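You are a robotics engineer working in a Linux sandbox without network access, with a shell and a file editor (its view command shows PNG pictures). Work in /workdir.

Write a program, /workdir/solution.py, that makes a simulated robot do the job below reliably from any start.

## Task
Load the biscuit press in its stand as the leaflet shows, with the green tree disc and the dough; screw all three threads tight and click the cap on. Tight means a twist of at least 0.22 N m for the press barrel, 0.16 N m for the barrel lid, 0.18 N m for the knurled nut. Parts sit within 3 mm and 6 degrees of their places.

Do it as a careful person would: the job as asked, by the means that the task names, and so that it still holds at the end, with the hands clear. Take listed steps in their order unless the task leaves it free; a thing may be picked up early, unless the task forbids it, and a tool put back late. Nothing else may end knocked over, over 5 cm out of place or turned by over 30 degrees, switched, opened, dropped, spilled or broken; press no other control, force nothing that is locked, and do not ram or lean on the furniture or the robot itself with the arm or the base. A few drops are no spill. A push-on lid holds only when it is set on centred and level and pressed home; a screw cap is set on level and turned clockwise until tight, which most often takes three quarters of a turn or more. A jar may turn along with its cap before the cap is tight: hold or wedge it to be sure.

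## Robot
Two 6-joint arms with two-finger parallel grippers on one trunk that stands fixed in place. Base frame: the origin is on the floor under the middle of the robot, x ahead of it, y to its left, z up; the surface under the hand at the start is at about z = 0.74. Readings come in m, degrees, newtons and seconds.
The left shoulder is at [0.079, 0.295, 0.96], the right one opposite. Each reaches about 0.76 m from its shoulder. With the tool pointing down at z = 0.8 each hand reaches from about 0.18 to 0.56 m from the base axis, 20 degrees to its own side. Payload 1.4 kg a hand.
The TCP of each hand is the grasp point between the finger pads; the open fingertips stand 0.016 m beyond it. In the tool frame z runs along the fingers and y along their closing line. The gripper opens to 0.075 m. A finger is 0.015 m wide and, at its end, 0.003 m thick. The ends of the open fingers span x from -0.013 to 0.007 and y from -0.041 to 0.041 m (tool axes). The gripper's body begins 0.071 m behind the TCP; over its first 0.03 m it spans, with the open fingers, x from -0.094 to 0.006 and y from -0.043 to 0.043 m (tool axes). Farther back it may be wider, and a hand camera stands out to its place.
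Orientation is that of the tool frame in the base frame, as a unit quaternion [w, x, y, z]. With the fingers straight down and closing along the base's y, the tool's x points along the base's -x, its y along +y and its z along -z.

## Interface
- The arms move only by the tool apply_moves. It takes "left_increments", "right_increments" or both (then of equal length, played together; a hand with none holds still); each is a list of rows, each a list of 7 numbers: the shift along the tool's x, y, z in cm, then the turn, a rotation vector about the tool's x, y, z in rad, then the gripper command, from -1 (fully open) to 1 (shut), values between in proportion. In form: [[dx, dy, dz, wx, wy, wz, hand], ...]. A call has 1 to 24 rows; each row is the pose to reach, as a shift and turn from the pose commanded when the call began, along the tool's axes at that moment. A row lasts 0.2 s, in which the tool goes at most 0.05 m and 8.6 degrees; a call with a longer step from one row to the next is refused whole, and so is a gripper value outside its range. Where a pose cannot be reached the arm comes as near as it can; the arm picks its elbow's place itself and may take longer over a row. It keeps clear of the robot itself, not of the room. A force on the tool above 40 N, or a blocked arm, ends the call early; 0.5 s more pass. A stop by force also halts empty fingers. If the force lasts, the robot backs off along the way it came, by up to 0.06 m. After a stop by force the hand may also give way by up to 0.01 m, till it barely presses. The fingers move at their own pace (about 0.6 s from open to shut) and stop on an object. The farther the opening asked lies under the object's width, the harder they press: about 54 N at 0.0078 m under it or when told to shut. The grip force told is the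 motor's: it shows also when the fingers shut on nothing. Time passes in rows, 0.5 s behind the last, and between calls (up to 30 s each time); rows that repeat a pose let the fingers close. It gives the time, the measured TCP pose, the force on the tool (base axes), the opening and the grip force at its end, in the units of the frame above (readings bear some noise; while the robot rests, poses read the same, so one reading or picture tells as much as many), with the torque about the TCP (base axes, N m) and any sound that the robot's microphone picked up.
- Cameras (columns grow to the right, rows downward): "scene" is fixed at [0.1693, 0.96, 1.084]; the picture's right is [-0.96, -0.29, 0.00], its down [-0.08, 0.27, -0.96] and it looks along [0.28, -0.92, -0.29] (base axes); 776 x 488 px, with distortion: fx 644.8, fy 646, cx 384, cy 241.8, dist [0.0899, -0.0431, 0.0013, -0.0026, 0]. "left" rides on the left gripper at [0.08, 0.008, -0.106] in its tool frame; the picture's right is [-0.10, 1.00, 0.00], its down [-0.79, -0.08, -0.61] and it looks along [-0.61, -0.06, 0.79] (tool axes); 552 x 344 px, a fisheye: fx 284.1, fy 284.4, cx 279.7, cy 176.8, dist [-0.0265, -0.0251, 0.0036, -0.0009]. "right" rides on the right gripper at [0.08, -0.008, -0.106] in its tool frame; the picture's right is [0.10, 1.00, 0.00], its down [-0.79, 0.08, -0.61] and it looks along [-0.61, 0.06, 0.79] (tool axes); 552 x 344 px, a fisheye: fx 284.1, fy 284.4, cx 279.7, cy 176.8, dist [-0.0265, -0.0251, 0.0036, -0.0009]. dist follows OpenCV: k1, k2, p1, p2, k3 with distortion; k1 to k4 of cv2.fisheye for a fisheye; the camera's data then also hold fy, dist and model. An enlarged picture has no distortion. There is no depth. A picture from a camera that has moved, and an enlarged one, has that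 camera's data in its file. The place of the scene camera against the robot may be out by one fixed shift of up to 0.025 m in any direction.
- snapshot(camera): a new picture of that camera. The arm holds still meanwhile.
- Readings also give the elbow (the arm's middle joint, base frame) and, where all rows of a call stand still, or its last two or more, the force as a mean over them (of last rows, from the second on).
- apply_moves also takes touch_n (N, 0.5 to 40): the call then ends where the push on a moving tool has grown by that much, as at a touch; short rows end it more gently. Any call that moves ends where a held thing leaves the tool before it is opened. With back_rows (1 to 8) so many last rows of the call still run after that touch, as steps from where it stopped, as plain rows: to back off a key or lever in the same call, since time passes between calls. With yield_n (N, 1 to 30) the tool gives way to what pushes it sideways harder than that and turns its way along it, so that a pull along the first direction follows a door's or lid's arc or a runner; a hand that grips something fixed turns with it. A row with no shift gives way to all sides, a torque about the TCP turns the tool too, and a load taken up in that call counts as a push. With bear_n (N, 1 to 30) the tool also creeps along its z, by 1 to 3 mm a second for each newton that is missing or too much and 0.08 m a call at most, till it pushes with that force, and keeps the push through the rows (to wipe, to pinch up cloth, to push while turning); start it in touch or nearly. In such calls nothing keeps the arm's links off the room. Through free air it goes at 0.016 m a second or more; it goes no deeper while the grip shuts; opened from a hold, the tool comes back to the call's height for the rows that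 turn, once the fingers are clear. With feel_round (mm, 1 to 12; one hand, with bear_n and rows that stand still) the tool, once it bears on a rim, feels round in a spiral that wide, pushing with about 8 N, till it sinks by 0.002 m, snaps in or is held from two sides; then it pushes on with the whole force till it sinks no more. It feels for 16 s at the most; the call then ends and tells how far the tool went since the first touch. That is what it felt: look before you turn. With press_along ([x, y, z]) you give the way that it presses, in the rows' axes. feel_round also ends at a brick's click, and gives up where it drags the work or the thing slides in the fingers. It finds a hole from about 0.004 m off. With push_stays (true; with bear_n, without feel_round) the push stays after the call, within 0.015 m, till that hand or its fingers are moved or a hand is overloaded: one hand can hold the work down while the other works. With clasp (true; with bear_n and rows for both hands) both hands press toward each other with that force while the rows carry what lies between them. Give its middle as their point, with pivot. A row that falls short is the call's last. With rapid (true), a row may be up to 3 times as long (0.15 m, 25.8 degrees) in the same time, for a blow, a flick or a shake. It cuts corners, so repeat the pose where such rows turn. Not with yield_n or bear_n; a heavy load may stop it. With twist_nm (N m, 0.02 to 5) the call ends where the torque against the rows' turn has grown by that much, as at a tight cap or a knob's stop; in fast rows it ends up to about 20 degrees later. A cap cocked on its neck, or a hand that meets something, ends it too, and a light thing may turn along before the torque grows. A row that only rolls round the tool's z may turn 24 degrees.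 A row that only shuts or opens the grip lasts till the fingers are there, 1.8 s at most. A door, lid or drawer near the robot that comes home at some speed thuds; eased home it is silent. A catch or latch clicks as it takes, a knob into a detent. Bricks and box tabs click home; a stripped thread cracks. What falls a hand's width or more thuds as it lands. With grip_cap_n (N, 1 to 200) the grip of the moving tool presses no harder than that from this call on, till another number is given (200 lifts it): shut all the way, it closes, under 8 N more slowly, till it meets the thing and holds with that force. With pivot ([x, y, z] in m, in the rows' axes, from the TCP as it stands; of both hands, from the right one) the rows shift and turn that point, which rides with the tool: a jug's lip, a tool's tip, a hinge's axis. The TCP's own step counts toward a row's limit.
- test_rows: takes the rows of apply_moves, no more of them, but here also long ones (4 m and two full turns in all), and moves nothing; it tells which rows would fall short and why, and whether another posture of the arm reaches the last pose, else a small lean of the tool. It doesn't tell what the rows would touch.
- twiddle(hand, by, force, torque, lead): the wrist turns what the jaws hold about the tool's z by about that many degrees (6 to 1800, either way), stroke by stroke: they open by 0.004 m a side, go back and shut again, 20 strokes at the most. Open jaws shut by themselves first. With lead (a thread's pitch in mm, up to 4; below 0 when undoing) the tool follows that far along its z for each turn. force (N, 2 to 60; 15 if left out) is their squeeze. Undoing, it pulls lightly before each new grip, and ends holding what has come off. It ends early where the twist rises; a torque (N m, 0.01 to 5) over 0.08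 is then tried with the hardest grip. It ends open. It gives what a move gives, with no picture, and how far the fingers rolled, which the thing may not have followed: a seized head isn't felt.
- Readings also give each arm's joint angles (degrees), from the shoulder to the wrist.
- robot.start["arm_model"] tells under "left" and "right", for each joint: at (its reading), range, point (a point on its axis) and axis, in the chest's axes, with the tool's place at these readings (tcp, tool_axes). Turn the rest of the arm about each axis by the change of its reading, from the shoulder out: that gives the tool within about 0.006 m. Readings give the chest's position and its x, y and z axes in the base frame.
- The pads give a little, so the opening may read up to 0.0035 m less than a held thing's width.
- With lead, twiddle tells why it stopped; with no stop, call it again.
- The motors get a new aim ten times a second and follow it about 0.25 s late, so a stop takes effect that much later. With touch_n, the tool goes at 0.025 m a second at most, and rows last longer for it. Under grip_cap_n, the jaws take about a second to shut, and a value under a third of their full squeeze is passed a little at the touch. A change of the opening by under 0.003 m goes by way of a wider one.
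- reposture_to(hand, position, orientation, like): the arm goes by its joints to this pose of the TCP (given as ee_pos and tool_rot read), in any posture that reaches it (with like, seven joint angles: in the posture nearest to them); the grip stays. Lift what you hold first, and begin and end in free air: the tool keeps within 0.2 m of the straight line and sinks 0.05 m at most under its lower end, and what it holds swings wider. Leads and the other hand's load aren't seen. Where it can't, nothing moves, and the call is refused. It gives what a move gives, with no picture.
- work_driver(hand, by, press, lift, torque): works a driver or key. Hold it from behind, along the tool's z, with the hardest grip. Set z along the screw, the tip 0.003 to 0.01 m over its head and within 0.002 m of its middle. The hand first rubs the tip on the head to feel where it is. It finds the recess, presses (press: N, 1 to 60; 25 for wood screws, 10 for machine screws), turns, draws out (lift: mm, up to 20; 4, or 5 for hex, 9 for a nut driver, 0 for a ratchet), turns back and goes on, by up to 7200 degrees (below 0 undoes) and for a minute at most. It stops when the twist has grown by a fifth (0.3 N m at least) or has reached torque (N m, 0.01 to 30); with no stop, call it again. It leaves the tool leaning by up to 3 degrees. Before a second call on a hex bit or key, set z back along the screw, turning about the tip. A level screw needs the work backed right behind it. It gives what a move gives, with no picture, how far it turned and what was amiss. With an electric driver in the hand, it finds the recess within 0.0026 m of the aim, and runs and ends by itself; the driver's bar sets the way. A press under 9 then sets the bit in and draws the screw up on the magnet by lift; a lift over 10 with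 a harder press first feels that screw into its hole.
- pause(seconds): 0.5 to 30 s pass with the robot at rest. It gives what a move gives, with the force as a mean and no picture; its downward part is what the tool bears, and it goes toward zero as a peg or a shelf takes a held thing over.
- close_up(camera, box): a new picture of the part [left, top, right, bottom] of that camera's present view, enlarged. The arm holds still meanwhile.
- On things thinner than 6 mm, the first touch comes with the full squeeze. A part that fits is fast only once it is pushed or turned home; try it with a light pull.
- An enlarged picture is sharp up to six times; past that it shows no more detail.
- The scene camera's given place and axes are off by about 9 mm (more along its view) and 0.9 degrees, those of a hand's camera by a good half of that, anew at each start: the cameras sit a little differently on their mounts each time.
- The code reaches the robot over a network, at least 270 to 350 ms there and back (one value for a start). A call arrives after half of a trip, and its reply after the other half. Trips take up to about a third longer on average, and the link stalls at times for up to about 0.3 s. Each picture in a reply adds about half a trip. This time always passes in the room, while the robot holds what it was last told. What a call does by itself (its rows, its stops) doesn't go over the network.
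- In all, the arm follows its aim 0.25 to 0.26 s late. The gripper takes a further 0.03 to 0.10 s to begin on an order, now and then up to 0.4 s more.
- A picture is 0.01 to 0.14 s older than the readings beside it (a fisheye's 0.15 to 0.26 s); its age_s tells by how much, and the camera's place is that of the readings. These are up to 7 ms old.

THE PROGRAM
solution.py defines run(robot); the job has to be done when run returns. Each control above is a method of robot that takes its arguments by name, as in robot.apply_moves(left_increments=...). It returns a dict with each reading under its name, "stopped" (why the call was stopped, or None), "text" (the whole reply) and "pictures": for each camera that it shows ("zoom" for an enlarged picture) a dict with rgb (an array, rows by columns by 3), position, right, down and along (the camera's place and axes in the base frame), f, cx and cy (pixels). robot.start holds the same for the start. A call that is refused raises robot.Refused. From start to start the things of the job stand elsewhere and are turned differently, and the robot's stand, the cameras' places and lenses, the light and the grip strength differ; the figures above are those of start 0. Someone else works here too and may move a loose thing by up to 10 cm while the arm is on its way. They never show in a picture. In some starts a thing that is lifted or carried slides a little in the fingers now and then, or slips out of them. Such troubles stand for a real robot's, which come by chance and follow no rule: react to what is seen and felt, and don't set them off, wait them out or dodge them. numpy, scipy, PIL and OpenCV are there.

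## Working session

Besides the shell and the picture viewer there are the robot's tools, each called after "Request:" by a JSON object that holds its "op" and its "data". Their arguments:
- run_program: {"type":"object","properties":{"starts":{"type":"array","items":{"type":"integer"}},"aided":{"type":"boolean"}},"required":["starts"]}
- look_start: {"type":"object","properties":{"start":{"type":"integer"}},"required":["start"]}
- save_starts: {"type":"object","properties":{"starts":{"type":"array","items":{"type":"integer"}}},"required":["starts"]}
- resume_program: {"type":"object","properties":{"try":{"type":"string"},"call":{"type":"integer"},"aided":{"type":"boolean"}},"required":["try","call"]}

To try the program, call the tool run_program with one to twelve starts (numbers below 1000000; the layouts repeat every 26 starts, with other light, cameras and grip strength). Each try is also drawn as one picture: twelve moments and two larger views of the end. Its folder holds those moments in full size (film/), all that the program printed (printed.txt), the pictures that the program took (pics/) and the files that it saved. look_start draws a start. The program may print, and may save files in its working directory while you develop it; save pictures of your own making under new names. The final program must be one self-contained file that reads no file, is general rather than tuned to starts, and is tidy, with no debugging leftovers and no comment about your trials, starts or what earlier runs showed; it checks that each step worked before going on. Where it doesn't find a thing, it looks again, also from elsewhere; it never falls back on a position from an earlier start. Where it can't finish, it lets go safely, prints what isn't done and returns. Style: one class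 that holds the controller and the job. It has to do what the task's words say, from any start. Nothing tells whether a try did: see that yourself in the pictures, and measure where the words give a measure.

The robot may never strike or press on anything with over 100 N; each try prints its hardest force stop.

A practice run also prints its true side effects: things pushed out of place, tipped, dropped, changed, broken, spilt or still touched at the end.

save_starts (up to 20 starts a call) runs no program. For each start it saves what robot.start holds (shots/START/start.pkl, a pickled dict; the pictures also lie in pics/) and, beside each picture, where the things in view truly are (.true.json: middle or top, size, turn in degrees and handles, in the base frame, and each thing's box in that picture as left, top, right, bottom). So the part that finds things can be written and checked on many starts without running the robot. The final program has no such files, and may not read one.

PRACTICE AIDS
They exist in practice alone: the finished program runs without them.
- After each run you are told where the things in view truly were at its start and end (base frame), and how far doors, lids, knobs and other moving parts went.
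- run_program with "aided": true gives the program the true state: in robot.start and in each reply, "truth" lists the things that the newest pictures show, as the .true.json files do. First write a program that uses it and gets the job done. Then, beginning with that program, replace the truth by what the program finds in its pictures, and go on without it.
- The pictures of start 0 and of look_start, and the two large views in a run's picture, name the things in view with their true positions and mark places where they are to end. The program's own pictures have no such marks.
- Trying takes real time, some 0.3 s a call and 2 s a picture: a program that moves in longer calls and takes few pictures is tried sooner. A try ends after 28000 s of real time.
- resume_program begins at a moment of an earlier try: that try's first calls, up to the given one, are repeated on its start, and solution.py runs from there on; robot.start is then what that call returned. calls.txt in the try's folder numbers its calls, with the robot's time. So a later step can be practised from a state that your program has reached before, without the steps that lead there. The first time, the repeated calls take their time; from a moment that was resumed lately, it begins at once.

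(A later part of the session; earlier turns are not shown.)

```bash
cd /workdir && cat src/h_moving.py src/i_handling.py
```

```text
    # --------------------------------------------------------------------------------- moving

    def send(self, hand, aims, **options):
        """Sends the tool through these commanded poses; false if the call was stopped on the way."""
        arm, poses = self.arms[hand], []
        for start, end in zip([arm.command, *aims], aims):
            poses += straight(start, end, 0.045, 8.4 * DEG)
        for first in range(0, len(poses), 24):
            batch = np.array(poses[first:first + 24])
            moves = inv(arm.command) @ batch
            rows = np.c_[100 * moves[:, :3, 3], as_step(moves)[:, 3:], [arm.jaw] * len(batch)]
            self.reply = self.robot.apply_moves(**{hand + "_increments": rows.round(6).tolist()}, **options)
            self.note_tool(hand, self.read_tool(hand))
            arm.command = batch[-1]
            stopped = self.reply["stopped"] or "out of reach" in self.reply["text"]
            for side in HANDS if stopped else ():
                self.arms[side].command = self.read_tool(side)
            for name in self.held(hand):
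                if self.opening(hand) < 3 * MM:
                    self.forget(name)
                    raise RuntimeError(f"the {name} slipped out of the fingers")
            if stopped:
                return False
        return True

    def set_jaws(self, hand, opening, squeeze=200):
        self.arms[hand].jaw = float(np.clip(1 - 2 * opening / FULL_OPENING, -1, 1))
        self.send(hand, [self.arms[hand].command], grip_cap_n=squeeze)

    def drive(self, hand, path, trust=0, push=0, **options):
        """Follows a row of joint readings, each joint led by as much as its friction holds it back.
        In free air a share (trust) of the miss at the end is made up for in the moves that follow."""
        arm = self.arms[hand]
        friction = FRICTION + FRICTION_BY_LOAD * np.abs(joint_loads(hand, path, ARM_WEIGHTS))
        leads = [(solve_joints(hand, arm.command) - arm.joints) / friction[0]]
        for step in np.diff(np.r_[[arm.joints], path], axis=0):
            leads.append(np.clip(leads[-1] + step / (0.05 * DEG), -1, 1))
        strain = joint_loads(hand, path, [(6, PAD, 1)]) * np.reshape(push, (-1, 1)) / STIFFNESS
        done = self.send(hand, frames(hand, path + friction * leads[1:] + strain)[6], **options)
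        miss = as_step(inv(frames(hand, path[-1])[6]) @ self.read_tool(hand))
        if done and norm(miss[:3]) < 0.02:
            arm.command = arm.command @ as_pose(miss * np.repeat([trust, min(trust, 0.3)], 3))
        return done

    def glide(self, hand, goal, pace=0.012, **options):
        """Moves the tool straight to a true pose, by about so much each row."""
        poses = np.array(straight(self.pose(hand), goal, pace, 5 * pace))
        return self.drive(hand, self.joints_for(hand, poses), **options)

    def settle(self, hand, name, goal, within=1.2 * MM):
        """Lowers the free tool until it, or the thing that it holds, rests at a true pose. As every
        joint comes from the same side each time, its friction always acts alike and is made up for."""
        tool = goal @ inv(self.pose(name)) @ self.pose(hand)
        high, low = self.joints_for(hand, rise(np.array([6 * MM, 0])) @ tool)
        path = low + np.outer([1, 1, 0.5, 0], np.copysign(np.maximum(np.abs(high - low), 0.2 * DEG), high - low))
        for trust in (0.9, 0.6, 0.5, None):
            there = norm((goal - self.pose(name))[:3, 3] * [1, 1, 0.6]) < within
            if there or not trust:
                return there
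            self.drive(hand, path, trust)

    def held(self, hand):
        return [name for name in self.things if self.parent[name] == hand]

    def solids(self, ignore=()):
        known = [name for name in self.things if name not in ignore]
        return [(self.pose(name), solid) for name in known for solid in SOLIDS[name]] + ROBOT_BODY

    def obstacles(self, hand, ignore=()):
        other = self.true_frames(OTHER[hand], self.arms[OTHER[hand]].joints)
        return self.solids([*ignore, *self.held(hand)]) + arm_solids(other, self.opening(OTHER[hand]))

    def gaps(self, hand, joints, opening=FULL_OPENING, solids=None):
        """For each posture, the gaps that the arm and its load leave to the table and the obstacles."""
        balls = hand_balls(opening)
        if solids is None:
            # A part that has not been found could stand anywhere.
            solids = self.obstacles(hand) + [(rise(TABLE), post(2000, 0, 135))] * bool(self.missing())
            for name in self.held(hand):
                points = apply(self.value[name], MESHES[name].edges[::14, 0])
                balls = np.r_[balls, np.c_[points, np.zeros(len(points))]]
        return arm_gaps(self.true_frames(hand, joints), balls, solids)

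    def route(self, hand, stops):
        """Rows of joint readings through some postures, each row short enough for the arm."""
        path = []
        for start, end in zip(stops, stops[1:]):
            tools = frames(hand, np.linspace(start, end, 9))[6]
            steps = 8 * as_step(inv(tools[:-1]) @ tools[1:])
            rows = max(norm(steps[:, :3], axis=1).max() / 0.03, norm(steps[:, 3:], axis=1).max() / (5.8 * DEG))
            path += list(np.linspace(start, end, int(rows) + 2)[1:])

    def travel(self, hand, goal):
        """Goes through free air to a posture; false if there is no way."""
        start = self.arms[hand].joints
        up, back = np.array([0, -1, 0, 1, 0, 0]) * DEG, np.array([0, -2, 1.3, 0.7, 0, 0]) * DEG
        detours = [[]] + [vias for lift in (6 * up, 6 * back, 14 * up, 14 * back, 26 * up)
                          for vias in ([start + lift], [goal + lift], [start + lift, goal + lift])]
        detours += [[np.r_[start[0], PARKED[1:]], np.r_[goal[0], PARKED[1:]]]]
        detours += [[(start + goal) / 2 + 12 * back + self.random.normal(0, 20 * DEG, 6)] for _ in range(30)]
        opening, best = self.opening(hand), (np.inf, None)
        ends = self.gaps(hand, np.array([start, goal]), opening)
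        for tried, vias in enumerate(detours):
            path = self.route(hand, [start, *(np.clip(via, *JOINT_LIMITS) for via in vias), goal])
            fine = np.linspace(np.r_[[start], path[:-1]], path, 2, endpoint=False, axis=1).reshape(-1, 6)
            gained = np.arange(len(fine))[:, None] * 1.5 * MM
            wanted = np.minimum(np.minimum(ends[0] + gained, ends[1] + gained[::-1]) - 3 * MM, 0.03)
            gaps = self.gaps(hand, fine, opening)
            lack = max((wanted - gaps).max(), 0)
            if (gaps > np.minimum(wanted - 3 * MM, 5 * MM)).all() and lack < best[0]:
                best = lack, path
            if best[0] <= tried * 0.5 * MM:
                break
        return best[1] is not None and self.drive(hand, best[1], 0.3)

    def go(self, hand, tool):
        joints = self.joints_for(hand, tool)
        if joint_room(joints) < 0 or not self.travel(hand, joints):
            raise RuntimeError(f"the {hand} hand found no free way")

    def park(self, hand):
        if np.abs(self.arms[hand].joints - PARKED).max() > 3 * DEG:
            self.travel(hand, PARKED)

    # ------------------------------------------------------------------- choosing and taking grips

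    @staticmethod
    def grips(name, final):
        """Tool poses in a part's frame, by symmetry and kind of grip, and what each kind costs. Final
        grips can put the part in its place; the others only move it on the table."""
        spec = PARTS[name]
        pitches = spec.pitches if final else np.array([35, 45, 25, 51, 15, 56, 0, -15, -30, -45]) * DEG
        sides, outs = (np.arange(-2, 3) * (13 if final else 26), (0, -44)) if name == "bar" else ((0,), (0,))
        rank, side, out, shallow = grid(np.arange(len(pitches)), np.array(sides) * DEG, np.array(outs[:2 - final]) * MM,
                                        np.array([0, 4][:2 - final]) * MM)
        kinds = shift(out, 0, 0) @ grip_pose(side, pitches[rank], spec.grip) @ rise(-shallow)
        symmetries = turn(Z, np.arange(0, 6.2, spec.period))
        if name == "dough":
            symmetries = np.r_[symmetries, symmetries @ rise(HEIGHT[name]) @ turn(X, np.pi)]
        balls, solids = hand_balls(spec.opening), [(np.eye(4), solid) for solid in SOLIDS[name]]
        fits = clearance(carried(kinds, balls), balls[:, 3], solids)[:, 1:].min(1) > MM
        return symmetries[:, None] @ kinds[fits], (0.3 * rank + np.abs(side) - 40 * out + 700 * shallow)[fits]

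    def rate(self, hand, opening, solids, stages):
        """How cramped each grip is over some stages; infinite where out of reach or in touch."""
        cost = np.zeros(stages[0].shape[:-2])
        for tools in stages:
            live = np.isfinite(cost)
            joints = self.joints_for(hand, tools[live])
            room = joint_room(joints)
            added = np.where(room > DEG, np.clip(1 - room / (20 * DEG), 0, 1) ** 2, np.inf)
            gaps = self.gaps(hand, joints[room > DEG], opening, solids)
            added[room > DEG] += np.where(gaps > 0, 2 * np.clip(1 - gaps / 0.025, 0, 1) ** 2, np.inf).sum(-1)
            cost[live] += added + 0.1 * ((joints - JOINT_ZEROS)[:, 4:] ** 2).sum(1)
        return cost

    def plan(self, name, source, target=None):
        """The best hand and grips to take a part from one pose to another, by default to its place."""
        spec, best = PARTS[name], Record(cost=np.inf)
        grips, costs = self.grips(name, target is None)
        place = self.pose("stand") @ turn(Z, spec.yaw) @ rise(spec.gates[-1].end) if target is None else target
        hover = spec.gates[0].mouth - spec.gates[-1].end + 0.025 if target is None else 0.04
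        for hand in HANDS:
            take, put = (self.rate(hand, spec.opening, self.solids([name]), [tools, backed_off(tools), lift @ tools])
                         for tools, lift in ((source @ grips, rise(0.04)), (rise(2 * MM) @ place @ grips, rise(hover))))
            cost = take.min(0) + put.min(0) + costs
            kind = cost.argmin()
            if cost[kind] < best.cost:
                best = Record(cost=cost[kind], hand=hand, take=grips[take[:, kind].argmin(), kind],
                              put=grips[put[:, kind].argmin(), kind], target=target)
        return best

    def free_places(self, name):
        """Upright poses for a part on bare table with room around, in no order."""
        reach = int((RADIUS[name] + 0.02) / CELL)
        points = CELLS[cv2.erode(self.bare.astype(np.uint8), np.ones((2 * reach,) * 2)) > 0]
        nearest = np.minimum(*(norm((points - shoulder(hand))[:, :2], axis=1) for hand in HANDS))
        room = clearance(points[:, None], 0, self.solids([name]))[:, 1:].min(1)
        points = self.random.permutation(points[(nearest > 0.25) & (nearest < 0.55) & (room > 0.07)])
        return shift(*points.T) @ turn(Z, self.random.uniform(0, 2 * np.pi, len(points)))

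    def plan_stopover(self, name):
        """A plan to set a part down where it can be gripped anew for its place."""
        best, found = Record(cost=np.inf), 0
        for place in self.free_places(name)[:60]:
            onward = self.plan(name, place).cost
            if onward < best.cost:
                plan = self.plan(name, self.pose(name), place)
                plan.cost += onward
                found += plan.cost < np.inf
                best = min(best, plan, key=lambda option: option.cost)
            if found > 5:
                break
        return best

    def pick(self, name, plan):
        hand, width = plan.hand, PARTS[name].width
        self.park(OTHER[hand])
        self.go(hand, backed_off(self.pose(name) @ plan.take))
        for _ in range(2):
            if not self.confirm(hand, name):
                raise RuntimeError(f"the {name} is not where it was")
            self.set_jaws(hand, PARTS[name].opening)
            self.glide(hand, backed_off(self.pose(name) @ plan.take, 0.3))
            if self.look(hand, [name]):
                break
            self.glide(hand, backed_off(self.pose(name) @ plan.take))
        self.glide(hand, backed_off(self.pose(name) @ plan.take, 0.2))
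        self.settle(hand, hand, self.pose(name) @ plan.take, 1.3 * MM)
        self.set_jaws(hand, 0, 4 if name == "dough" else 200)
        if abs(self.opening(hand) - width + MM) > 5 * MM and not (name == "bar" and self.opening(hand) > width / 2):
            self.forget(name)
            raise RuntimeError(f"the fingers missed the {name}")
        miss = as_step(inv(self.pose(hand) @ PAD) @ self.pose(name) @ plan.take @ PAD) * [1, 0, 1, 0, 1, 0]
        self.assume(name, PAD @ as_pose(miss) @ inv(plan.put @ PAD), doubts(0.7, 1, 1, 1), hand)
        self.lift(name, 0.04)

    def on_press(self, name):
        return norm((self.pose(name) - self.pose("stand"))[:2, 3]) < 0.03

    def lift(self, name, least):
        """Raises a held part by at least so much, and clear of the press if it is on it."""
        way = max(least, (PARTS[name].gates[0].mouth + 0.025 - self.height(name)) * self.on_press(name))
        self.glide(self.parent[name], rise(way) @ self.pose(self.parent[name]), 8 * MM)

    def check_hold(self, name):
        """Sees how a part sits in the fingers by now."""
        for doubt in (SLIDE, 3 * SLIDE):
            self.loosen(name, doubt)
            if self.look(self.parent[name], [name]):
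                return

    def let_go(self, hand):
        self.set_jaws(hand, self.opening(hand) + 0.018)
        self.glide(hand, backed_off(self.pose(hand)))
        self.set_jaws(hand, FULL_OPENING)

    def set_down(self, name, place):
        hand = self.parent[name]
        self.go(hand, rise(0.04) @ place @ inv(self.value[name]))
        self.check_hold(name)
        self.glide(hand, rise(0.012) @ place @ inv(self.value[name]), trust=0.8)
        self.glide(hand, rise(-1.5 * MM) @ place @ inv(self.value[name]), 3 * MM)
        self.assume(name, place, doubts(4, 0.3, 0.1, 10))
        self.let_go(hand)

    def fetch(self, name):
        """Takes a part up with a grip that can put it in its place."""
        for _ in range(6):
            self.search()
            hand = HANDS[int(self.middle(name)[Y] < 0)]
            self.park(OTHER[hand])
            if self.view(hand, self.middle(name), 0.3, 50, ignore=[name]):
                self.confirm(hand, name)
                self.scan(hand)
            if self.missing():
                continue
            plan = self.plan(name, self.pose(name))
            if plan.cost == np.inf:
                plan = self.plan_stopover(name)
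            if plan.cost == np.inf:
                break
            self.pick(name, plan)
            if plan.target is None:
                return
            self.set_down(name, plan.target)
        raise RuntimeError(f"no grip on the {name} can bring it to its place")
```

```bash
cd /workdir && cat src/j_job.py src/dev.py exp.py e1.py e2.py
```

```text
    # ------------------------------------------------------------------- putting parts in place

    def watch(self, hand, point, elevation=25):
        """Sets a hand's camera to see a point from the side while the other hand works there."""
        views = self.viewpoints(hand, point, [0.3, 0.36, 0.42, 0.48], [8, 18, 28, 40, 55], self.mounted())
        working = heading(self.pose(OTHER[hand])[:, Z])
        cost = (np.cos(views.azimuth - working) ** 2 + np.abs(views.elevation - elevation * DEG) + views.blocked
                + 4 * np.abs(views.distance - 0.37) + self.random.uniform(0, 0.2, len(views.joints)))
        return any(self.travel(hand, views.joints[k]) for k in np.argsort(cost)[:3])

    def height(self, name):
        return self.pose(name)[Z, 3] - self.pose("stand")[Z, 3]

    def above(self, guide, height, name):
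        """An upright pose for a part on a guide's axis, this high above the table."""
        axis, stand = self.pose(guide), self.pose("stand")
        point = apply(axis, [0, 0, (height - self.height(guide)) / axis[Z, Z]])
        return shift(*point) @ turn(Z, heading(stand[:, X]) + PARTS[name].yaw)

    def inspect(self, name, guide, hands):
        """Looks at a part and its guide, and counts the cameras that saw both."""
        count = 0
        for hand in hands:
            names = list(dict.fromkeys(["stand", guide, name]))
            seen = self.look(hand, names, self.pose(name)[:3, 3], 0.09)
            count += name in seen and len(seen) > 1
        return count

    def lowest(self, name):
        """How low a held part may go before the fingertips come near the rim of what takes it."""
        tips = apply(inv(self.value[name]), np.array([[FINGER_FRONT, 0, FINGER[-1, 0]]]) * MM)
        rim = PARTS[name].gates[0]
        return 0 if rim.guide == "plunger" else rim.mouth + (4 if name == "dough" else 2) * MM - tips[0, Z]

    def align(self, name, gate, aside):
        """Lines a held part up just above a gate, but for an offset."""
        hand, rounds = self.parent[name], 0
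        # Seen along the fingers, the squeezed dough is out of shape.
        cameras = [OTHER[hand]] if name == "dough" else [hand, OTHER[hand]]
        for tried in range(7):
            if self.inspect(name, gate.guide, cameras) < (1 if tried else len(cameras)):
                self.loosen(name, SLIDE)
                self.loosen("stand", doubts(15, 0, 0, 4) * (tried - rounds))
                self.watch(OTHER[hand], self.pose(name)[:3, 3])
                self.look(OTHER[hand], ["stand"], self.middle("stand"), 0.17)
                continue
            goal = shift(*aside, 0) @ self.above(gate.guide, max(gate.mouth + 3 * MM, self.lowest(name)), name)
            near = norm((goal - self.pose(name))[:3, 3]) < 3 * MM
            rounds += 1
            if (self.settle(hand, name, goal) and near) or rounds > 3:
                return
        raise RuntimeError(f"the {name} was not seen over its place")

    def lower(self, name, gate, aside):
        """Lowers a held part through a gate, bit by bit; false if it catches on the way."""
        hand, end = self.parent[name], max(gate.end, self.lowest(name))
        for height in steps(self.height(name), end, 0.012) if end < gate.mouth else ():
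            tool = shift(*aside, 0) @ self.above(gate.guide, height, name) @ inv(self.value[name])
            if not self.glide(hand, tool, 4 * MM):
                return False
            if self.height(name) > height + 2.5 * MM:
                self.glide(hand, rise(-3 * MM) @ tool, 3 * MM)
            if self.height(name) > height + 3 * MM:
                return False
        return True

    def insert(self, name):
        hand, gates = self.parent[name], PARTS[name].gates
        self.go(hand, self.above(gates[0].guide, gates[0].mouth + 0.025, name) @ inv(self.value[name]))
        self.watch(OTHER[hand], self.pose(name)[:3, 3] - [0, 0, 0.02])
        self.loosen(name, SLIDE)
        for gate in gates:
            for tried in range(4):
                aside = self.random.normal(0, 0.4 * MM * tried, 2)
                self.align(name, gate, aside)
                if self.lower(name, gate, aside):
                    break
                self.glide(hand, rise(gate.mouth + 5 * MM - self.height(name)) @ self.pose(hand), 6 * MM)
                self.loosen(name, SLIDE / 2)
            else:
                raise RuntimeError(f"the {name} catches on the {gate.guide}")

    def orbit(self, hand, tool, angles, lead=0):
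        """Joint readings that swing the tool from a pose round the press, sinking with a thread."""
        axis = shift(*self.pose("stand")[:3, 3])
        return self.joints_for(hand, rise(angles / (2 * np.pi) * lead) @ axis @ turn(Z, angles) @ inv(axis) @ tool)

    def swing_room(self, hand, tool, opening):
        """The least and the greatest angle by which the tool can swing from a pose round the press."""
        angles = np.arange(-100, 101, 5) * DEG
        joints = self.orbit(hand, tool, angles)
        gaps = self.gaps(hand, joints, opening, self.obstacles(hand, self.mounted()[1:])).min(-1)
        shut = angles[(joint_room(joints) < 3 * DEG) | (gaps < 0.012) | (np.abs(np.cos(joints[:, 4])) > 0.72)]
        free = (angles > shut[shut < 0].max(initial=-np.pi)) & (angles < shut[shut > 0].min(initial=np.pi))
        # A nearly straight elbow holds the hand's height poorly.
        free &= joints[:, 2] > min(38 * DEG, joints[free, 2].max() - 14 * DEG)
        return angles[free].min(), angles[free].max()

    def swung(self, hand, tool):
        return wrap(heading(self.pose(hand)[:, Y]) - heading(tool[:, Y]))

    def twist(self, hand):
        """The torque that resists a clockwise turn round the press."""
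        lever = (self.pose(hand) - self.pose("stand"))[:3, 3]
        return self.reply[hand + "_ft_torque"][Z] + np.cross(lever, self.reply[hand + "_force"])[Z]

    def screw(self, name):
        """Turns a part clockwise, stroke by stroke, until it is down and the twist is ample."""
        hand, spec = self.parent[name], PARTS[name]
        azimuth, pitch = heading(self.pose(hand)[:, Z]), np.pi - lean(self.pose(hand))
        height, width, left = spec.grip, spec.width, (spec.gates[-1].end - spec.seat) / spec.lead * 2 * np.pi
        tool, idle, push = self.pose(hand), [0.1], 5
        self.assume(name, rise(spec.gates[-1].end), doubts(0.7, 0.7, 1), "stand")
        for stroke in range(40):
            if stroke and name == "lid":
                pitch, height, width = 59 * DEG, 7 * MM, 54.7 * MM  # its neck would slip, its rim does not
            if stroke:
                tool = shift(*self.pose("stand")[:3, 3]) @ grip_pose(azimuth, pitch, self.height(name) + height)
            end, start = self.swing_room(hand, tool, width + 0.014)
            if stroke:
                self.set_jaws(hand, width + 0.014)
                self.drive(hand, self.orbit(hand, tool, steps(self.swung(hand, tool), start, 7.3 * DEG)), 0.5)
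                self.set_jaws(hand, 0)
            start = self.swung(hand, tool)
            near = left < 100 * DEG
            end = start - np.clip(start - end, 5 * DEG, 120 * DEG if near else min(120 * DEG, left - 45 * DEG))
            tool = rise(-start / (2 * np.pi) * spec.lead) @ tool
            path = self.orbit(hand, tool, steps(start, end, (4 if near else 7.3) * DEG), spec.lead)
            free = self.drive(hand, path, push=3, twist_nm=0.2)
            turned = start - self.swung(hand, tool)
            left -= turned
            self.value[name] = self.value[name] @ rise(max(-turned / (2 * np.pi) * spec.lead, spec.seat - self.height(name)))
            self.loosen(name, doubts(0.3, 0.5, 0.5))
            self.loosen("stand", doubts(0.7, 0, 0, 1 if free else 4))
            if not free or stroke % 2:
                self.look(OTHER[hand], ["stand", name], self.middle("barrel"), 0.115)
            if free:
                idle.append(self.twist(hand))
            elif self.height(name) < spec.seat + 1.5 * MM:
                if self.tighten(hand, tool, np.median(idle), push):
                    return
                push += 2
            if push > 13:
                break
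        raise RuntimeError(f"the {name} does not come tight")

    def tighten(self, hand, tool, idle, push):
        """Winds the twist up in small steps, well past that of idle turning; false if the part still turns."""
        start = self.swung(hand, tool)
        for angle in start - np.arange(2, 17, 2) * DEG:
            self.drive(hand, self.orbit(hand, tool, angle + np.array([DEG, 0])), push=push)
            if self.twist(hand) > idle + 0.42:
                break
        tight = self.twist(hand) > idle + 0.32
        self.drive(hand, self.orbit(hand, tool, steps(angle, self.swung(hand, tool), 2 * DEG)))
        self.loosen("stand", doubts(1.5, 0, 0, 4))
        return tight

    def steady(self, hand):
        """Grips the rod just above the nut, so that a push on the cap does not squash the dough."""
        azimuth, pitch = grid(np.arange(0, 360, 6) * DEG, np.array([56, 64, 72, 80, 88]) * DEG)
        grips = grip_pose(azimuth, pitch, 0.151)
        tools = self.pose("stand") @ grips
        cost = self.rate(hand, 0.024, self.obstacles(hand, ["plunger", "nut", "lid"]), [tools, tools @ rise(-0.05)])
        if cost.min() == np.inf:
            return False
        self.set_jaws(hand, 0.024)
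        if not self.travel(hand, self.joints_for(hand, tools[cost.argmin()] @ rise(-0.05))):
            return False
        self.look(hand, ["plunger", "lid", "nut"], self.middle("nut"), 0.07)
        self.glide(hand, rise(5 * MM) @ self.pose("stand") @ grips[cost.argmin()])
        self.settle(hand, hand, self.pose("stand") @ grips[cost.argmin()])
        self.glide(hand, rise(-6 * MM) @ self.pose("stand") @ grips[cost.argmin()], 3 * MM)
        self.set_jaws(hand, 0)
        return True

    def click(self, name):
        """Presses a part down ever harder until it snaps on."""
        hand = self.parent[name]
        self.steady(OTHER[hand])
        tool, heard = self.pose(hand), False
        for push in range(3, 22, 3):
            tool[Z, 3] = self.pose(hand)[Z, 3]
            self.drive(hand, self.joints_for(hand, np.array([tool] * 3)), push=push - np.arange(3)[::-1])
            heard = "snap" in self.reply["text"]
            if heard:
                break
        self.drive(hand, self.joints_for(hand, np.array([tool] * 3)), push=np.linspace(push, 0, 4)[1:])
        if not heard:
            raise RuntimeError(f"the {name} did not click")

    def sits(self, name, height):
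        """Whether a part is seen on the press at this height. If not, it counts as loose again."""
        place = rise(height) @ turn(Z, PARTS[name].yaw)
        for tried in range(3):
            for hand in HANDS if tried else ():
                self.watch(hand, apply(self.pose("stand") @ place, [0, 0, HEIGHT[name] / 2]), 25 + 20 * (height < 0.02))
            self.assume(name, place, doubts(0.8, 1.5, 1.5, 3) * (1 + tried), "stand")
            seen = any([name in self.look(hand, self.mounted(), self.middle(name), 0.1) for hand in HANDS])
            miss = np.abs(as_step(inv(place) @ self.value[name]))
            if seen and (miss < doubts(4, 2.7, 5, 4.5 if name == "bar" else 180)).all():
                return True
        self.attach(name, None, doubts(1, 1, 1))
        if not seen:
            self.forget(name)
        return False

    def mount(self, name):
        """One attempt to bring a part to its place and make it fast."""
        spec = PARTS[name]
        if self.parent.get(name) not in HANDS:
            self.fetch(name)
        hand = self.parent[name]
        self.insert(name)
        if spec.lead:
            self.screw(name)
        if name == "cap":
            self.click(name)
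        self.attach(name, "stand", doubts(1, 1.5, 1))
        self.let_go(hand)
        self.withdraw()
        if not self.sits(name, spec.seat):
            if not spec.lead and name != "cap":
                raise RuntimeError(f"the {name} has not settled in its place")
            print(f"The {name} was felt to be fast, but it is not seen in its place.")
            self.assume(name, rise(spec.seat), doubts(1, 1.5, 1), "stand")

    def withdraw(self):
        """Brings both hands away from the work, the upper one first; a part that is held stays in the hand."""
        for hand in sorted(HANDS, key=lambda side: -self.pose(side)[Z, 3]):
            if self.held(hand):
                self.lift(self.held(hand)[0], 0)
            elif self.arms[hand].jaw > -1:
                self.let_go(hand)

    def step(self, name):
        """Mounts a part, starting over from wherever it is after a mishap."""
        spec = PARTS[name]
        for _ in range(7):
            try:
                return self.mount(name)
            except (RuntimeError, self.robot.Refused) as trouble:
                if name in self.mounted():
                    raise
                print(f"Trying again: {trouble}.")
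                self.withdraw()
                if name in self.value and name not in self.things and self.on_press(name):
                    if self.sits(name, spec.gates[-1].end if spec.lead else spec.seat):
                        if not spec.lead and name != "cap":
                            return
                        self.attach(name, None, doubts(1, 1, 1))
        raise RuntimeError(f"the {name} could not be put in its place")

    def retire(self):
        """Sets down whatever is still held and brings both hands clear."""
        self.withdraw()
        for hand in sorted(HANDS, key=self.held):
            for name in self.held(hand):
                places = self.free_places(name)[:300]
                tools = places @ inv(self.value[name])
                cost = self.rate(hand, PARTS[name].opening, self.obstacles(hand), [tools, backed_off(tools)])
                self.set_down(name, places[cost.argmin()])
            self.park(hand)

    def load(self):
        undone = list(PARTS)
        try:
            self.survey()
            while undone:
                self.step(undone[0])
                undone.pop(0)
        except (RuntimeError, self.robot.Refused) as trouble:
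            print(f"Stopped: {trouble}. Not done: {', '.join(undone)}.")
        else:
            print("The press is loaded, its three threads are tight and the cap has clicked on.")
        try:
            self.retire()
        except (RuntimeError, self.robot.Refused) as trouble:
            print(f"The hands could not be cleared: {trouble}.")


def run(robot):
    PressLoader(robot).load()


# ======================= development only =======================
import sys, time, pickle, traceback, os, glob
np.set_printoptions(suppress=True, linewidth=220, precision=2)
TRUE = {'filling stand': 'stand', 'disc ring': 'ring', 'tree disc': 'disc', 'chilled dough roll': 'dough', 'press plunger': 'plunger',
        'finger bar': 'bar', 'press barrel': 'barrel', 'barrel lid': 'lid', 'knurled nut': 'nut', 'push cap': 'cap', 'heart disc': 'heart',
        'star disc': 'star', 'dough coaster': 'coaster', 'biscuit press leaflet': 'leaflet'}
U = np.r_[[1e3] * 3, [1 / DEG] * 3]
def true_pose(t):
    n = TRUE[t['name']]
    return shift(*t['centre']) @ turn(Z, t['yaw'] * DEG) @ turn(Y, t['tilt'] * DEG) @ rise(-HEIGHT[n] / 2)

class Spy:
    def __init__(s, robot):
        s.r = robot; s.start = robot.start; s.Refused = robot.Refused; s.n = 0; s.truth = {}; s.rows = []; s.real = 0; s.take(robot.start); s.pics = 0
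    def take(s, r):
        for t in r.get('truth') or []:
            if t['name'] in TRUE: s.truth[TRUE[t['name']]] = t
    def __getattr__(s, name):
        def call(**kw):
            t0 = time.time(); r = getattr(s.r, name)(**kw); s.real += time.time() - t0; s.n += 1; s.last = r; s.take(r); s.pics += name == 'close_up'
            extra = [l for l in r['text'].split('\n') if not l.startswith(('left_', 'right_', 'time:', 'chest ', 'left joints allow', 'right joints allow'))]
            if name not in ('close_up', 'snapshot') and (extra or r['stopped']): print('   #%d' % s.n, name, '|'.join(extra), '' if not r['stopped'] or r['stopped'] in r['text'] else r['stopped'])
            return r
        return call

class Dev(PressLoader):
    verbose = False
    def __init__(self, robot):
        os.makedirs('d', exist_ok=True)
        if robot.start.get('time', 1) == 0: super().__init__(Spy(robot))
        else: self.robot = Spy(robot); self.restore('/workdir/runs/%s/state_%s.pkl' % RESUME)
    def send(self, hand, aims, **o):
        q0 = self.arms[hand].joints; ok = super().send(hand, aims, **o); a = self.arms[hand]
        self.robot.rows.append(dict(n=self.robot.n, hand=hand, q0=q0, aims=solve_joints(hand, aims), q=a.joints, o=o, by=sys._getframe(2).f_code.co_name, reply={k: v for k, v in self.reply.items() if k not in ('text', 'pictures', 'truth')}))
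        if self.verbose:
            print('   #%d' % self.robot.n, hand, len(aims), o, 'p', self.pose(hand)[:3, 3] * 1e3, 'lag', (aims[-1] - self.read_tool(hand))[:3, 3] * 1e3, 'F', self.reply[hand + '_force'], 'M', self.reply[hand + '_ft_torque'], 'w', self.opening(hand), self.reply[hand + '_grip_force'])
        return ok
    def close_up(self, hand, box):
        shot = super().close_up(hand, box); shot.n = self.robot.n; return shot
    def match(self, shot, name, *a, **k):
        fit = super().match(shot, name, *a, **k); self.fit = fit; return fit
    def observe(self, shot, name, *a, **k):
        ok = super().observe(shot, name, *a, **k); f = self.fit; t = self.robot.truth.get(name)
        if not hasattr(shot, 'fits'): print('\n   #%d%s' % (shot.n, shot.hand[0]), end='')
        if f.score: print(' %s%s %.2f' % ('' if ok else 'MISS-', name, f.score) + ('/%.0f/%.1f' % (f.surprise, norm(f.step[:3]) * 1e3) if f.score else ''), end='')
        if not hasattr(shot, 'fits'): shot.fits = {}
        shot.fits[name] = dict(pose=f.pose, ok=ok, score=f.score, pixels=f.line.pixels, w=getattr(f, 'weights', np.zeros(len(f.line.pixels))))
        self.keep(shot)
        return ok
    def keep(self, shot):
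        if not os.path.exists('d/%04d.png' % shot.n): cv2.imwrite('d/%04d.png' % shot.n, shot.rgb[..., ::-1])
        pickle.dump(dict(hand=shot.hand, tool=shot.tool, focal=shot.focal, centre=shot.centre, fits=getattr(shot, 'fits', {}), camera=self.pose((shot.hand, 'camera')),
                         poses={n: self.pose(n) for n in self.things + list(HANDS)}, parent={n: self.parent[n] for n in self.things}, opening={h: self.opening(h) for h in HANDS}, truth=dict(self.robot.truth)), open('d/%04d.pkl' % shot.n, 'wb'))
    def overview(self, hand):
        v = super().overview(hand); n = self.robot.n; cv2.imwrite('d/w%04d.png' % n, self.robot.last['pictures'][hand]['rgb'][..., ::-1])
        pickle.dump(dict(hand=hand, tag='survey', lens={k: x for k, x in v.lens.items() if k != 'rgb'}, camera=v.camera, poses={k: self.pose(k) for k in HANDS}, joints={k: self.arms[k].joints for k in HANDS}, truth=dict(self.robot.truth)), open('d/w%04d.pkl' % n, 'wb'))
        print('   #%d wide %s' % (n, hand), *self.missing()); return v
    def pick(self, name, p):
        print('PICK', name, p.hand, 'cost %.1f pitch %.0f' % (p.cost, 180 - lean(p.put) / DEG), 'at', self.pose(name)[:3, 3] * 1e3, 'tilt %.0f' % (lean(self.pose(name)) / DEG), '' if p.target is None else 'VIA %s' % p.target[:2, 3])
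        super().pick(name, p); print('   width', self.opening(p.hand), self.reply[p.hand + '_grip_force']); self.plan_used = p
    def insert(self, name):
        self.save(name + '_held'); super().insert(name)
    def lower(self, name, gate, aside):
        e = lambda: (self.pose(name) - self.above(gate.guide, gate.end, name))[:3, 3] * 1e3; a = e(); ok = super().lower(name, gate, aside)
        print('LOWER', name, gate.guide, ok, a.round(1), e().round(1), 'lean %.1f' % (lean(self.pose(name)) / DEG), 'grip', (as_step(inv(PAD) @ self.value[name] @ self.plan_used.put @ PAD) * U).round(1), self.reply[self.parent[name] + '_force']); return ok
    def drive(self, hand, path, *a, **k):
        y = heading(self.pose(hand)[:, Y]); z = self.pose(hand)[2, 3]; ok = super().drive(hand, path, *a, **k)
        if sys._getframe(1).f_code.co_name == 'settle': print(' s%.1f' % (norm((frames(hand, path[-1])[6] - self.read_tool(hand))[:3, 3]) * 1e3), end='')
        if 'push' in k: print('   #%d turn %.0f dz %.1f twist %.2f w %.1f top %.1f' % (self.robot.n, wrap(y - heading(self.pose(hand)[:, Y])) / DEG, (self.pose(hand)[2, 3] - z) * 1e3, self.twist(hand), self.opening(hand) * 1e3, self.height(self.mounted()[-1]) * 1e3), 'pad', ((self.pose(hand) @ PAD - self.pose('stand'))[:3, 3] * 1e3).round(1), self.reply[hand + '_force'])
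        return ok
    def sits(self, name, h):
        ok = super().sits(name, h); show(self, name); ok or print('DOES NOT SIT'); return ok
    def step(self, name):
        self.save(name); super().step(name)
    def save(self, tag):
        print('== checkpoint', tag, 'call', self.robot.n, 'time', self.reply['time'], 'real %.0f' % (time.time() - T0))
        pickle.dump((self.robot.n, {k: v for k, v in vars(self).items() if k not in ('robot', 'fit')}), open('state_%s.pkl' % tag, 'wb'))
    def restore(self, path):
        self.robot.n, d = pickle.load(open(path, 'rb')); vars(self).update(d)
        fs = [f for f in sorted(glob.glob(os.path.dirname(path) + '/d/*.pkl')) if int(f[-8:-4]) <= self.robot.n]
        if fs: self.robot.truth = pickle.load(open(fs[-1], 'rb'))['truth']
    def from_truth(self):
        for n, t in self.robot.truth.items():
            if n not in self.things: self.assume(n, true_pose(t), doubts(5, 0.3, 0.1, 3 if n in ('stand', 'ring', 'bar') else .01))

_print = print
def print(*a, **k):
    if 'end' in k or 'file' in k: return _print(*a, **k)
    _print('\n' + ' '.join(map(str, a)), end='', flush=True)
def show(d, name):
    T = inv(d.pose('stand')) @ d.pose(name); t = d.robot.truth
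    print('>>', name, 'foot', (T[:3, 3] * 1e3).round(1), 'lean %.1f yaw %.1f' % (lean(T) / DEG, heading(T[:, X]) / DEG), 'stand', (d.pose('stand')[:2, 3] * 1e3).round(1), '%.1f' % (heading(d.pose('stand')[:, X]) / DEG),
          *(['TRUE', (np.array(t[name]['centre']) - [*t['stand']['centre'][:2], .74 + HEIGHT[name] / 2]) * 1e3, t[name]['yaw'], t[name]['tilt'], t['stand']['centre'][:2], t['stand']['yaw']] if name in t else []))
T0 = time.time()
def run(robot):
    global T0
    T0 = time.time(); out = sys.stdout; sys.stdout = open('log.txt', 'w', buffering=1); d = Dev(robot)
    try: experiment(d)
    except Exception: traceback.print_exc(file=sys.stdout); print(traceback.format_exc()[-500:], file=out)
    pickle.dump(d.robot.rows, open('rows.pkl', 'wb'))
    print('calls', d.robot.n, 'pics', d.robot.pics, 'real %.0f' % (time.time() - T0), 'in calls %.0f' % d.robot.real, getattr(d, 'verdict', ''), file=out); sys.stdout = out


def experiment(d):
    d.load()
RESUME=('027_start2','cap_held')
def experiment(d):
    def tr():
        t=d.robot.truth; print(d.reply['time'], {n: round(t[n]['centre'][2]*1e3-740-HEIGHT[n]*500,1) for n in ('disc','dough','plunger','cap')}, t['dough'])
    d.robot.snapshot(camera='scene'); tr()
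    d.step('cap'); tr()
    d.retire()
    for s in (3,):
        d.reply=d.robot.pause(seconds=s); d.robot.snapshot(camera='scene'); tr()
def experiment(d):
    h='right'; d.park('left'); out=[]
    arm=d.arms[h]
    for P in ((.35,-.1,.95),(.5,0,.95),(.62,-.08,.95)):
        tool=shift(*P)@grip_pose(.5,50*DEG,0); d.travel(h,d.joints_for(h,tool))
        high, low = d.joints_for(h, rise(np.array([6 * MM, 0])) @ tool)
        de=np.copysign(np.maximum(np.abs(high - low), 0.2 * DEG), high - low); f=(FRICTION + FRICTION_BY_LOAD * np.abs(joint_loads(h, low, ARM_WEIGHTS)))*np.sign(de)
        prof={'A':low+np.outer([1,1,.5,0],de)+np.outer([1,1,-1,-1],f),
              'B':low-f+np.outer([.5,1,1,.85,.65,.45,.28,.14,.05,0],de+2*f),
              'C':low-f+np.outer([1,1,.6,.3,.1,0,0,0],de+2*f),
              'E':low+np.outer([2,-1.8,1.6,-1.4,1.2,-1.05,.9,-.75,.6,-.4,.2,0],np.abs(f))}
        for k,path in prof.items():
            for i in range(9):
                d.send(h,frames(h,path)[6]); a=d.read_tool(h)
                d.reply=d.robot.pause(seconds=.5); b=d.read_tool(h)
                out.append((P,k,a,b,frames(h,low)[6]))
    pickle.dump(out,open('out.pkl','wb'))
```

```bash
cd /workdir && cat off.py ed.py lg lq c32.py c33.py c34.py c21.py; ls runs | tail -12
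```

```text
"""offline helpers: loads the program's code and saved shots"""
import glob,pickle,sys,time
exec(compile(''.join(open(f).read() for f in sorted(glob.glob('/workdir/src/[a-z]_*.py')))+open('/workdir/src/dev.py').read().split('class Spy')[0],'prog','exec'))
SURVEYS=sorted(glob.glob('/workdir/runs/02[345]_start*'),key=lambda r:int(r[-2:]))
def blank(cls=None):
    return (cls or PressLoader)(Record(start=pickle.load(open('/workdir/shots/0/start.pkl','rb'))))
def wides(run):
    for f in sorted(glob.glob(run+'/d/w*.pkl')):
        z=pickle.load(open(f,'rb'));z['rgb']=cv2.imread(f[:-3]+'png')[...,::-1].copy();z['file']=f;yield z
def truth(run): return pickle.load(open(run+'/truth.pkl','rb'))
def zoom(f):
    z=pickle.load(open(f,'rb'));rgb=cv2.imread(f[:-3]+'png')[...,::-1].copy()
    return Record(rgb=rgb,maps={},image=cv2.GaussianBlur(rgb.astype(np.float32),(0,0),.7),fingers={h:fingers_mesh(z['opening'][h]) for h in HANDS},file=f,**z)
def loader(run,cls=None):
    d=blank(cls)
    for z in wides(run):
        h=z['hand'];d.arms[h].lens=dict(z['lens'],rgb=z['rgb']);d.arms[h].mount=d.value[h,'camera']=inv(frames(h,z['joints'][h])[6])@d.read_camera(z['lens'])
    for h in HANDS: d.arms[h].joints=PARKED
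    return d
np.set_printoptions(suppress=True, linewidth=220, precision=2)
def state(run,tag,cls=None):
    d=blank(cls);vars(d).update(pickle.load(open('/workdir/runs/%s/state_%s.pkl'%(run,tag),'rb'))[1]);return d
def why(d,n,h,final=False,top=4):
    names=['table']+[m for m in d.things if m!=n for s in SOLIDS[m]]+['plate','trunk','shl','shr','own']
    g=d.grips(n,final)[0].reshape(-1,4,4);q=d.joints_for(h,d.pose(n)@g);G=d.gaps(h,q,PARTS[n].opening,d.solids([n]));room=joint_room(q)/DEG
    for i in np.argsort(-np.minimum(room,G.min(1)*1e3*4))[:top]:
        print(n,h,'pitch %.0f'%(180-lean(g[i])/DEG),((g[i]@PAD)[:3,3]*1e3).round(),(q[i]/DEG).round(),'room %.0f'%room[i],[(names[j],round(float(G[i,j])*1e3,1)) for j in np.argsort(G[i])[:2]])
def sub(p,*pairs):
    p='/workdir/'+p;s=open(p).read()
    for a,b in pairs:
        assert a in s,(p,a)
        s=s.replace(a,b)
    open(p,'w').write(s)
def between(p,a,b,new):
    p='/workdir/'+p;s=open(p).read();i=s.index(a);j=s.index(b,i) if b else len(s);open(p,'w').write(s[:i]+new+s[j:])
#!/bin/sh
# lg [run] : print a log
cd /workdir; r=${1:+runs/$1/}; cut -c1-${W:-190} ${r:-$(ls -d runs/*/ | tail -1)}log.txt; echo
#!/bin/sh
# lq [run] : brief log
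cd /workdir; W=${W:-170} ./lg $1 | grep -v -E '^   #[0-9]+[lr] |^   #[0-9]+[lr]$|^   width|the torque grew|turn [0-9]{2,3} dz|_held call|wide (left|right)$' | awk '/ turn -?[0-9] dz/{printf "%s%s", (t?" ":"   " $1 " twist "), $7; t=1; next} {if(t)print ""; t=0; print}' | sed -E 's/  +/ /g; s/\[ /[/g'
from off import *
d=state('031_start4','nut')
for h in HANDS:
    print(h)
    for i in range(6): print(as_step(d.value[h,i])*U, np.sqrt(np.diag(d.spread)[d.slot[h,i]])*U)
    print('cam',as_step(inv(d.arms[h].mount)@d.value[h,'camera'])*U,'sag',d.value[h,'sag']/DEG)
for n in (462,464,466,469,472,474,476,478,480):
    z=pickle.load(open('runs/031_start4/d/%04d.pkl'%n,'rb'));print(n,z['poses']['nut'][:3,3]*1e3,z['camera'][:3,3],solve_joints(z['hand'],z['tool'])/DEG)
print(d.pose('nut')[:3,3]*1e3,d.pose('cap')[:3,3]*1e3)
why(d,'nut','right');why(d,'cap','right')
s=pickle.load(open('shots/4/start.pkl','rb'));print(s['arm_model']['right'], s['chest position'] if 'chest position' in s else s.keys())
from off import *
for run in sys.argv[1:]:
    rows=pickle.load(open('runs/%s/rows.pkl'%run,'rb'));out=[]
    for r in rows:
        f='runs/%s/d/%04d.pkl'%(run,r['n']+1)
        if glob.glob(f):
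            z=pickle.load(open(f,'rb'))
            if z['hand']==r['hand']:
                s=as_step(inv(frames(r['hand'],r['q'])[6])@z['tool'])*U;out.append((norm(s[:3]),norm(s[3:]),r['n']+1,r['q'][2]/DEG))
    out=np.array(out);print(run,len(out),np.percentile(out[:,:2],[50,75,90],axis=0).T,'\n',out[np.argsort(-out[:,0])[:10]].T)
from off import *
rows={r['n']:r for r in pickle.load(open('runs/031_start4/rows.pkl','rb'))}
print(rows[475]['q0']/DEG,'\n',rows[475]['aims']/DEG)
for n in (476,478,483,485):
    z=pickle.load(open('runs/031_start4/d/%04d.pkl'%n,'rb'));print(n,z['focal'],z['centre'],solve_joints('left',z['tool'])/DEG, (inv(z['camera'])@z['poses']['nut'])[:3,3], z['fits']['nut']['pose'][:3,3])
for run in sys.argv[1:]:
    rows=pickle.load(open('runs/%s/rows.pkl'%run,'rb'))
    for h in HANDS:
      out=[];out2=[]
      for r in rows:
        if r['hand']!=h: continue
        f='runs/%s/d/%04d.pkl'%(run,r['n']+1)
        if glob.glob(f):
            z=pickle.load(open(f,'rb'))
            if z['hand']==h: out.append(as_step(inv(frames(h,r['q'])[6])@z['tool'])*U)
      Z_=[(int(f[-8:-4]),pickle.load(open(f,'rb'))) for f in sorted(glob.glob('runs/%s/d/0*.pkl'%run))]
      for (a,p),(b,q) in zip(Z_,Z_[1:]):
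        if b==a+1 and p['hand']==q['hand']==h: out2.append(as_step(inv(p['tool'])@q['tool'])*U)
      out=np.array(out);print(run,h,np.median(out,0),1.48*np.median(abs(out-np.median(out,0)),0),'pic-pic',np.std(out2,0))
from off import *
from multiprocessing import Pool
L=pickle.load(open('layouts.pkl','rb'))
def one(k):
    d=blank();d.bare=L[k][1]
    for n,p in L[k][0].items(): d.assume(n,p,doubts(1,1,1))
    s='%2d %s '%(k,d.pose('stand')[:2,3])
    for n in PARTS:
        t=time.time();p=d.plan(n,d.pose(n))
        if p.cost==np.inf:
            p=d.plan_stopover(n);s+='VIA%s%.0fs'%(p.target[:2,3] if p.cost<np.inf else '',time.time()-t)
        if p.cost>5 or p.target is not None: s+='%s:%s '%(n[:4],'%s%2.0f/%3.1f'%(p.hand[0],180-lean(p.put)/DEG,p.cost) if p.cost<np.inf else '-------')
        d.assume(n,rise(PARTS[n].seat)@turn(Z,90*DEG*(n=='bar')),doubts(1,1,1),'stand')
    return s
with Pool() as p: print('\n'.join(x for x in p.map(one,range(26)) if ':' in x))
025_start73
025_start74
025_start75
025_start76
025_start77
026_start2
027_start2
028_start2
029_start2
030_start1
031_start4
032_start4
```

```bash
cd /workdir && ./lq 031 | cut -c1-220 | head -150
```

```text
cut: runs/031/log.txt: No such file or directory
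```

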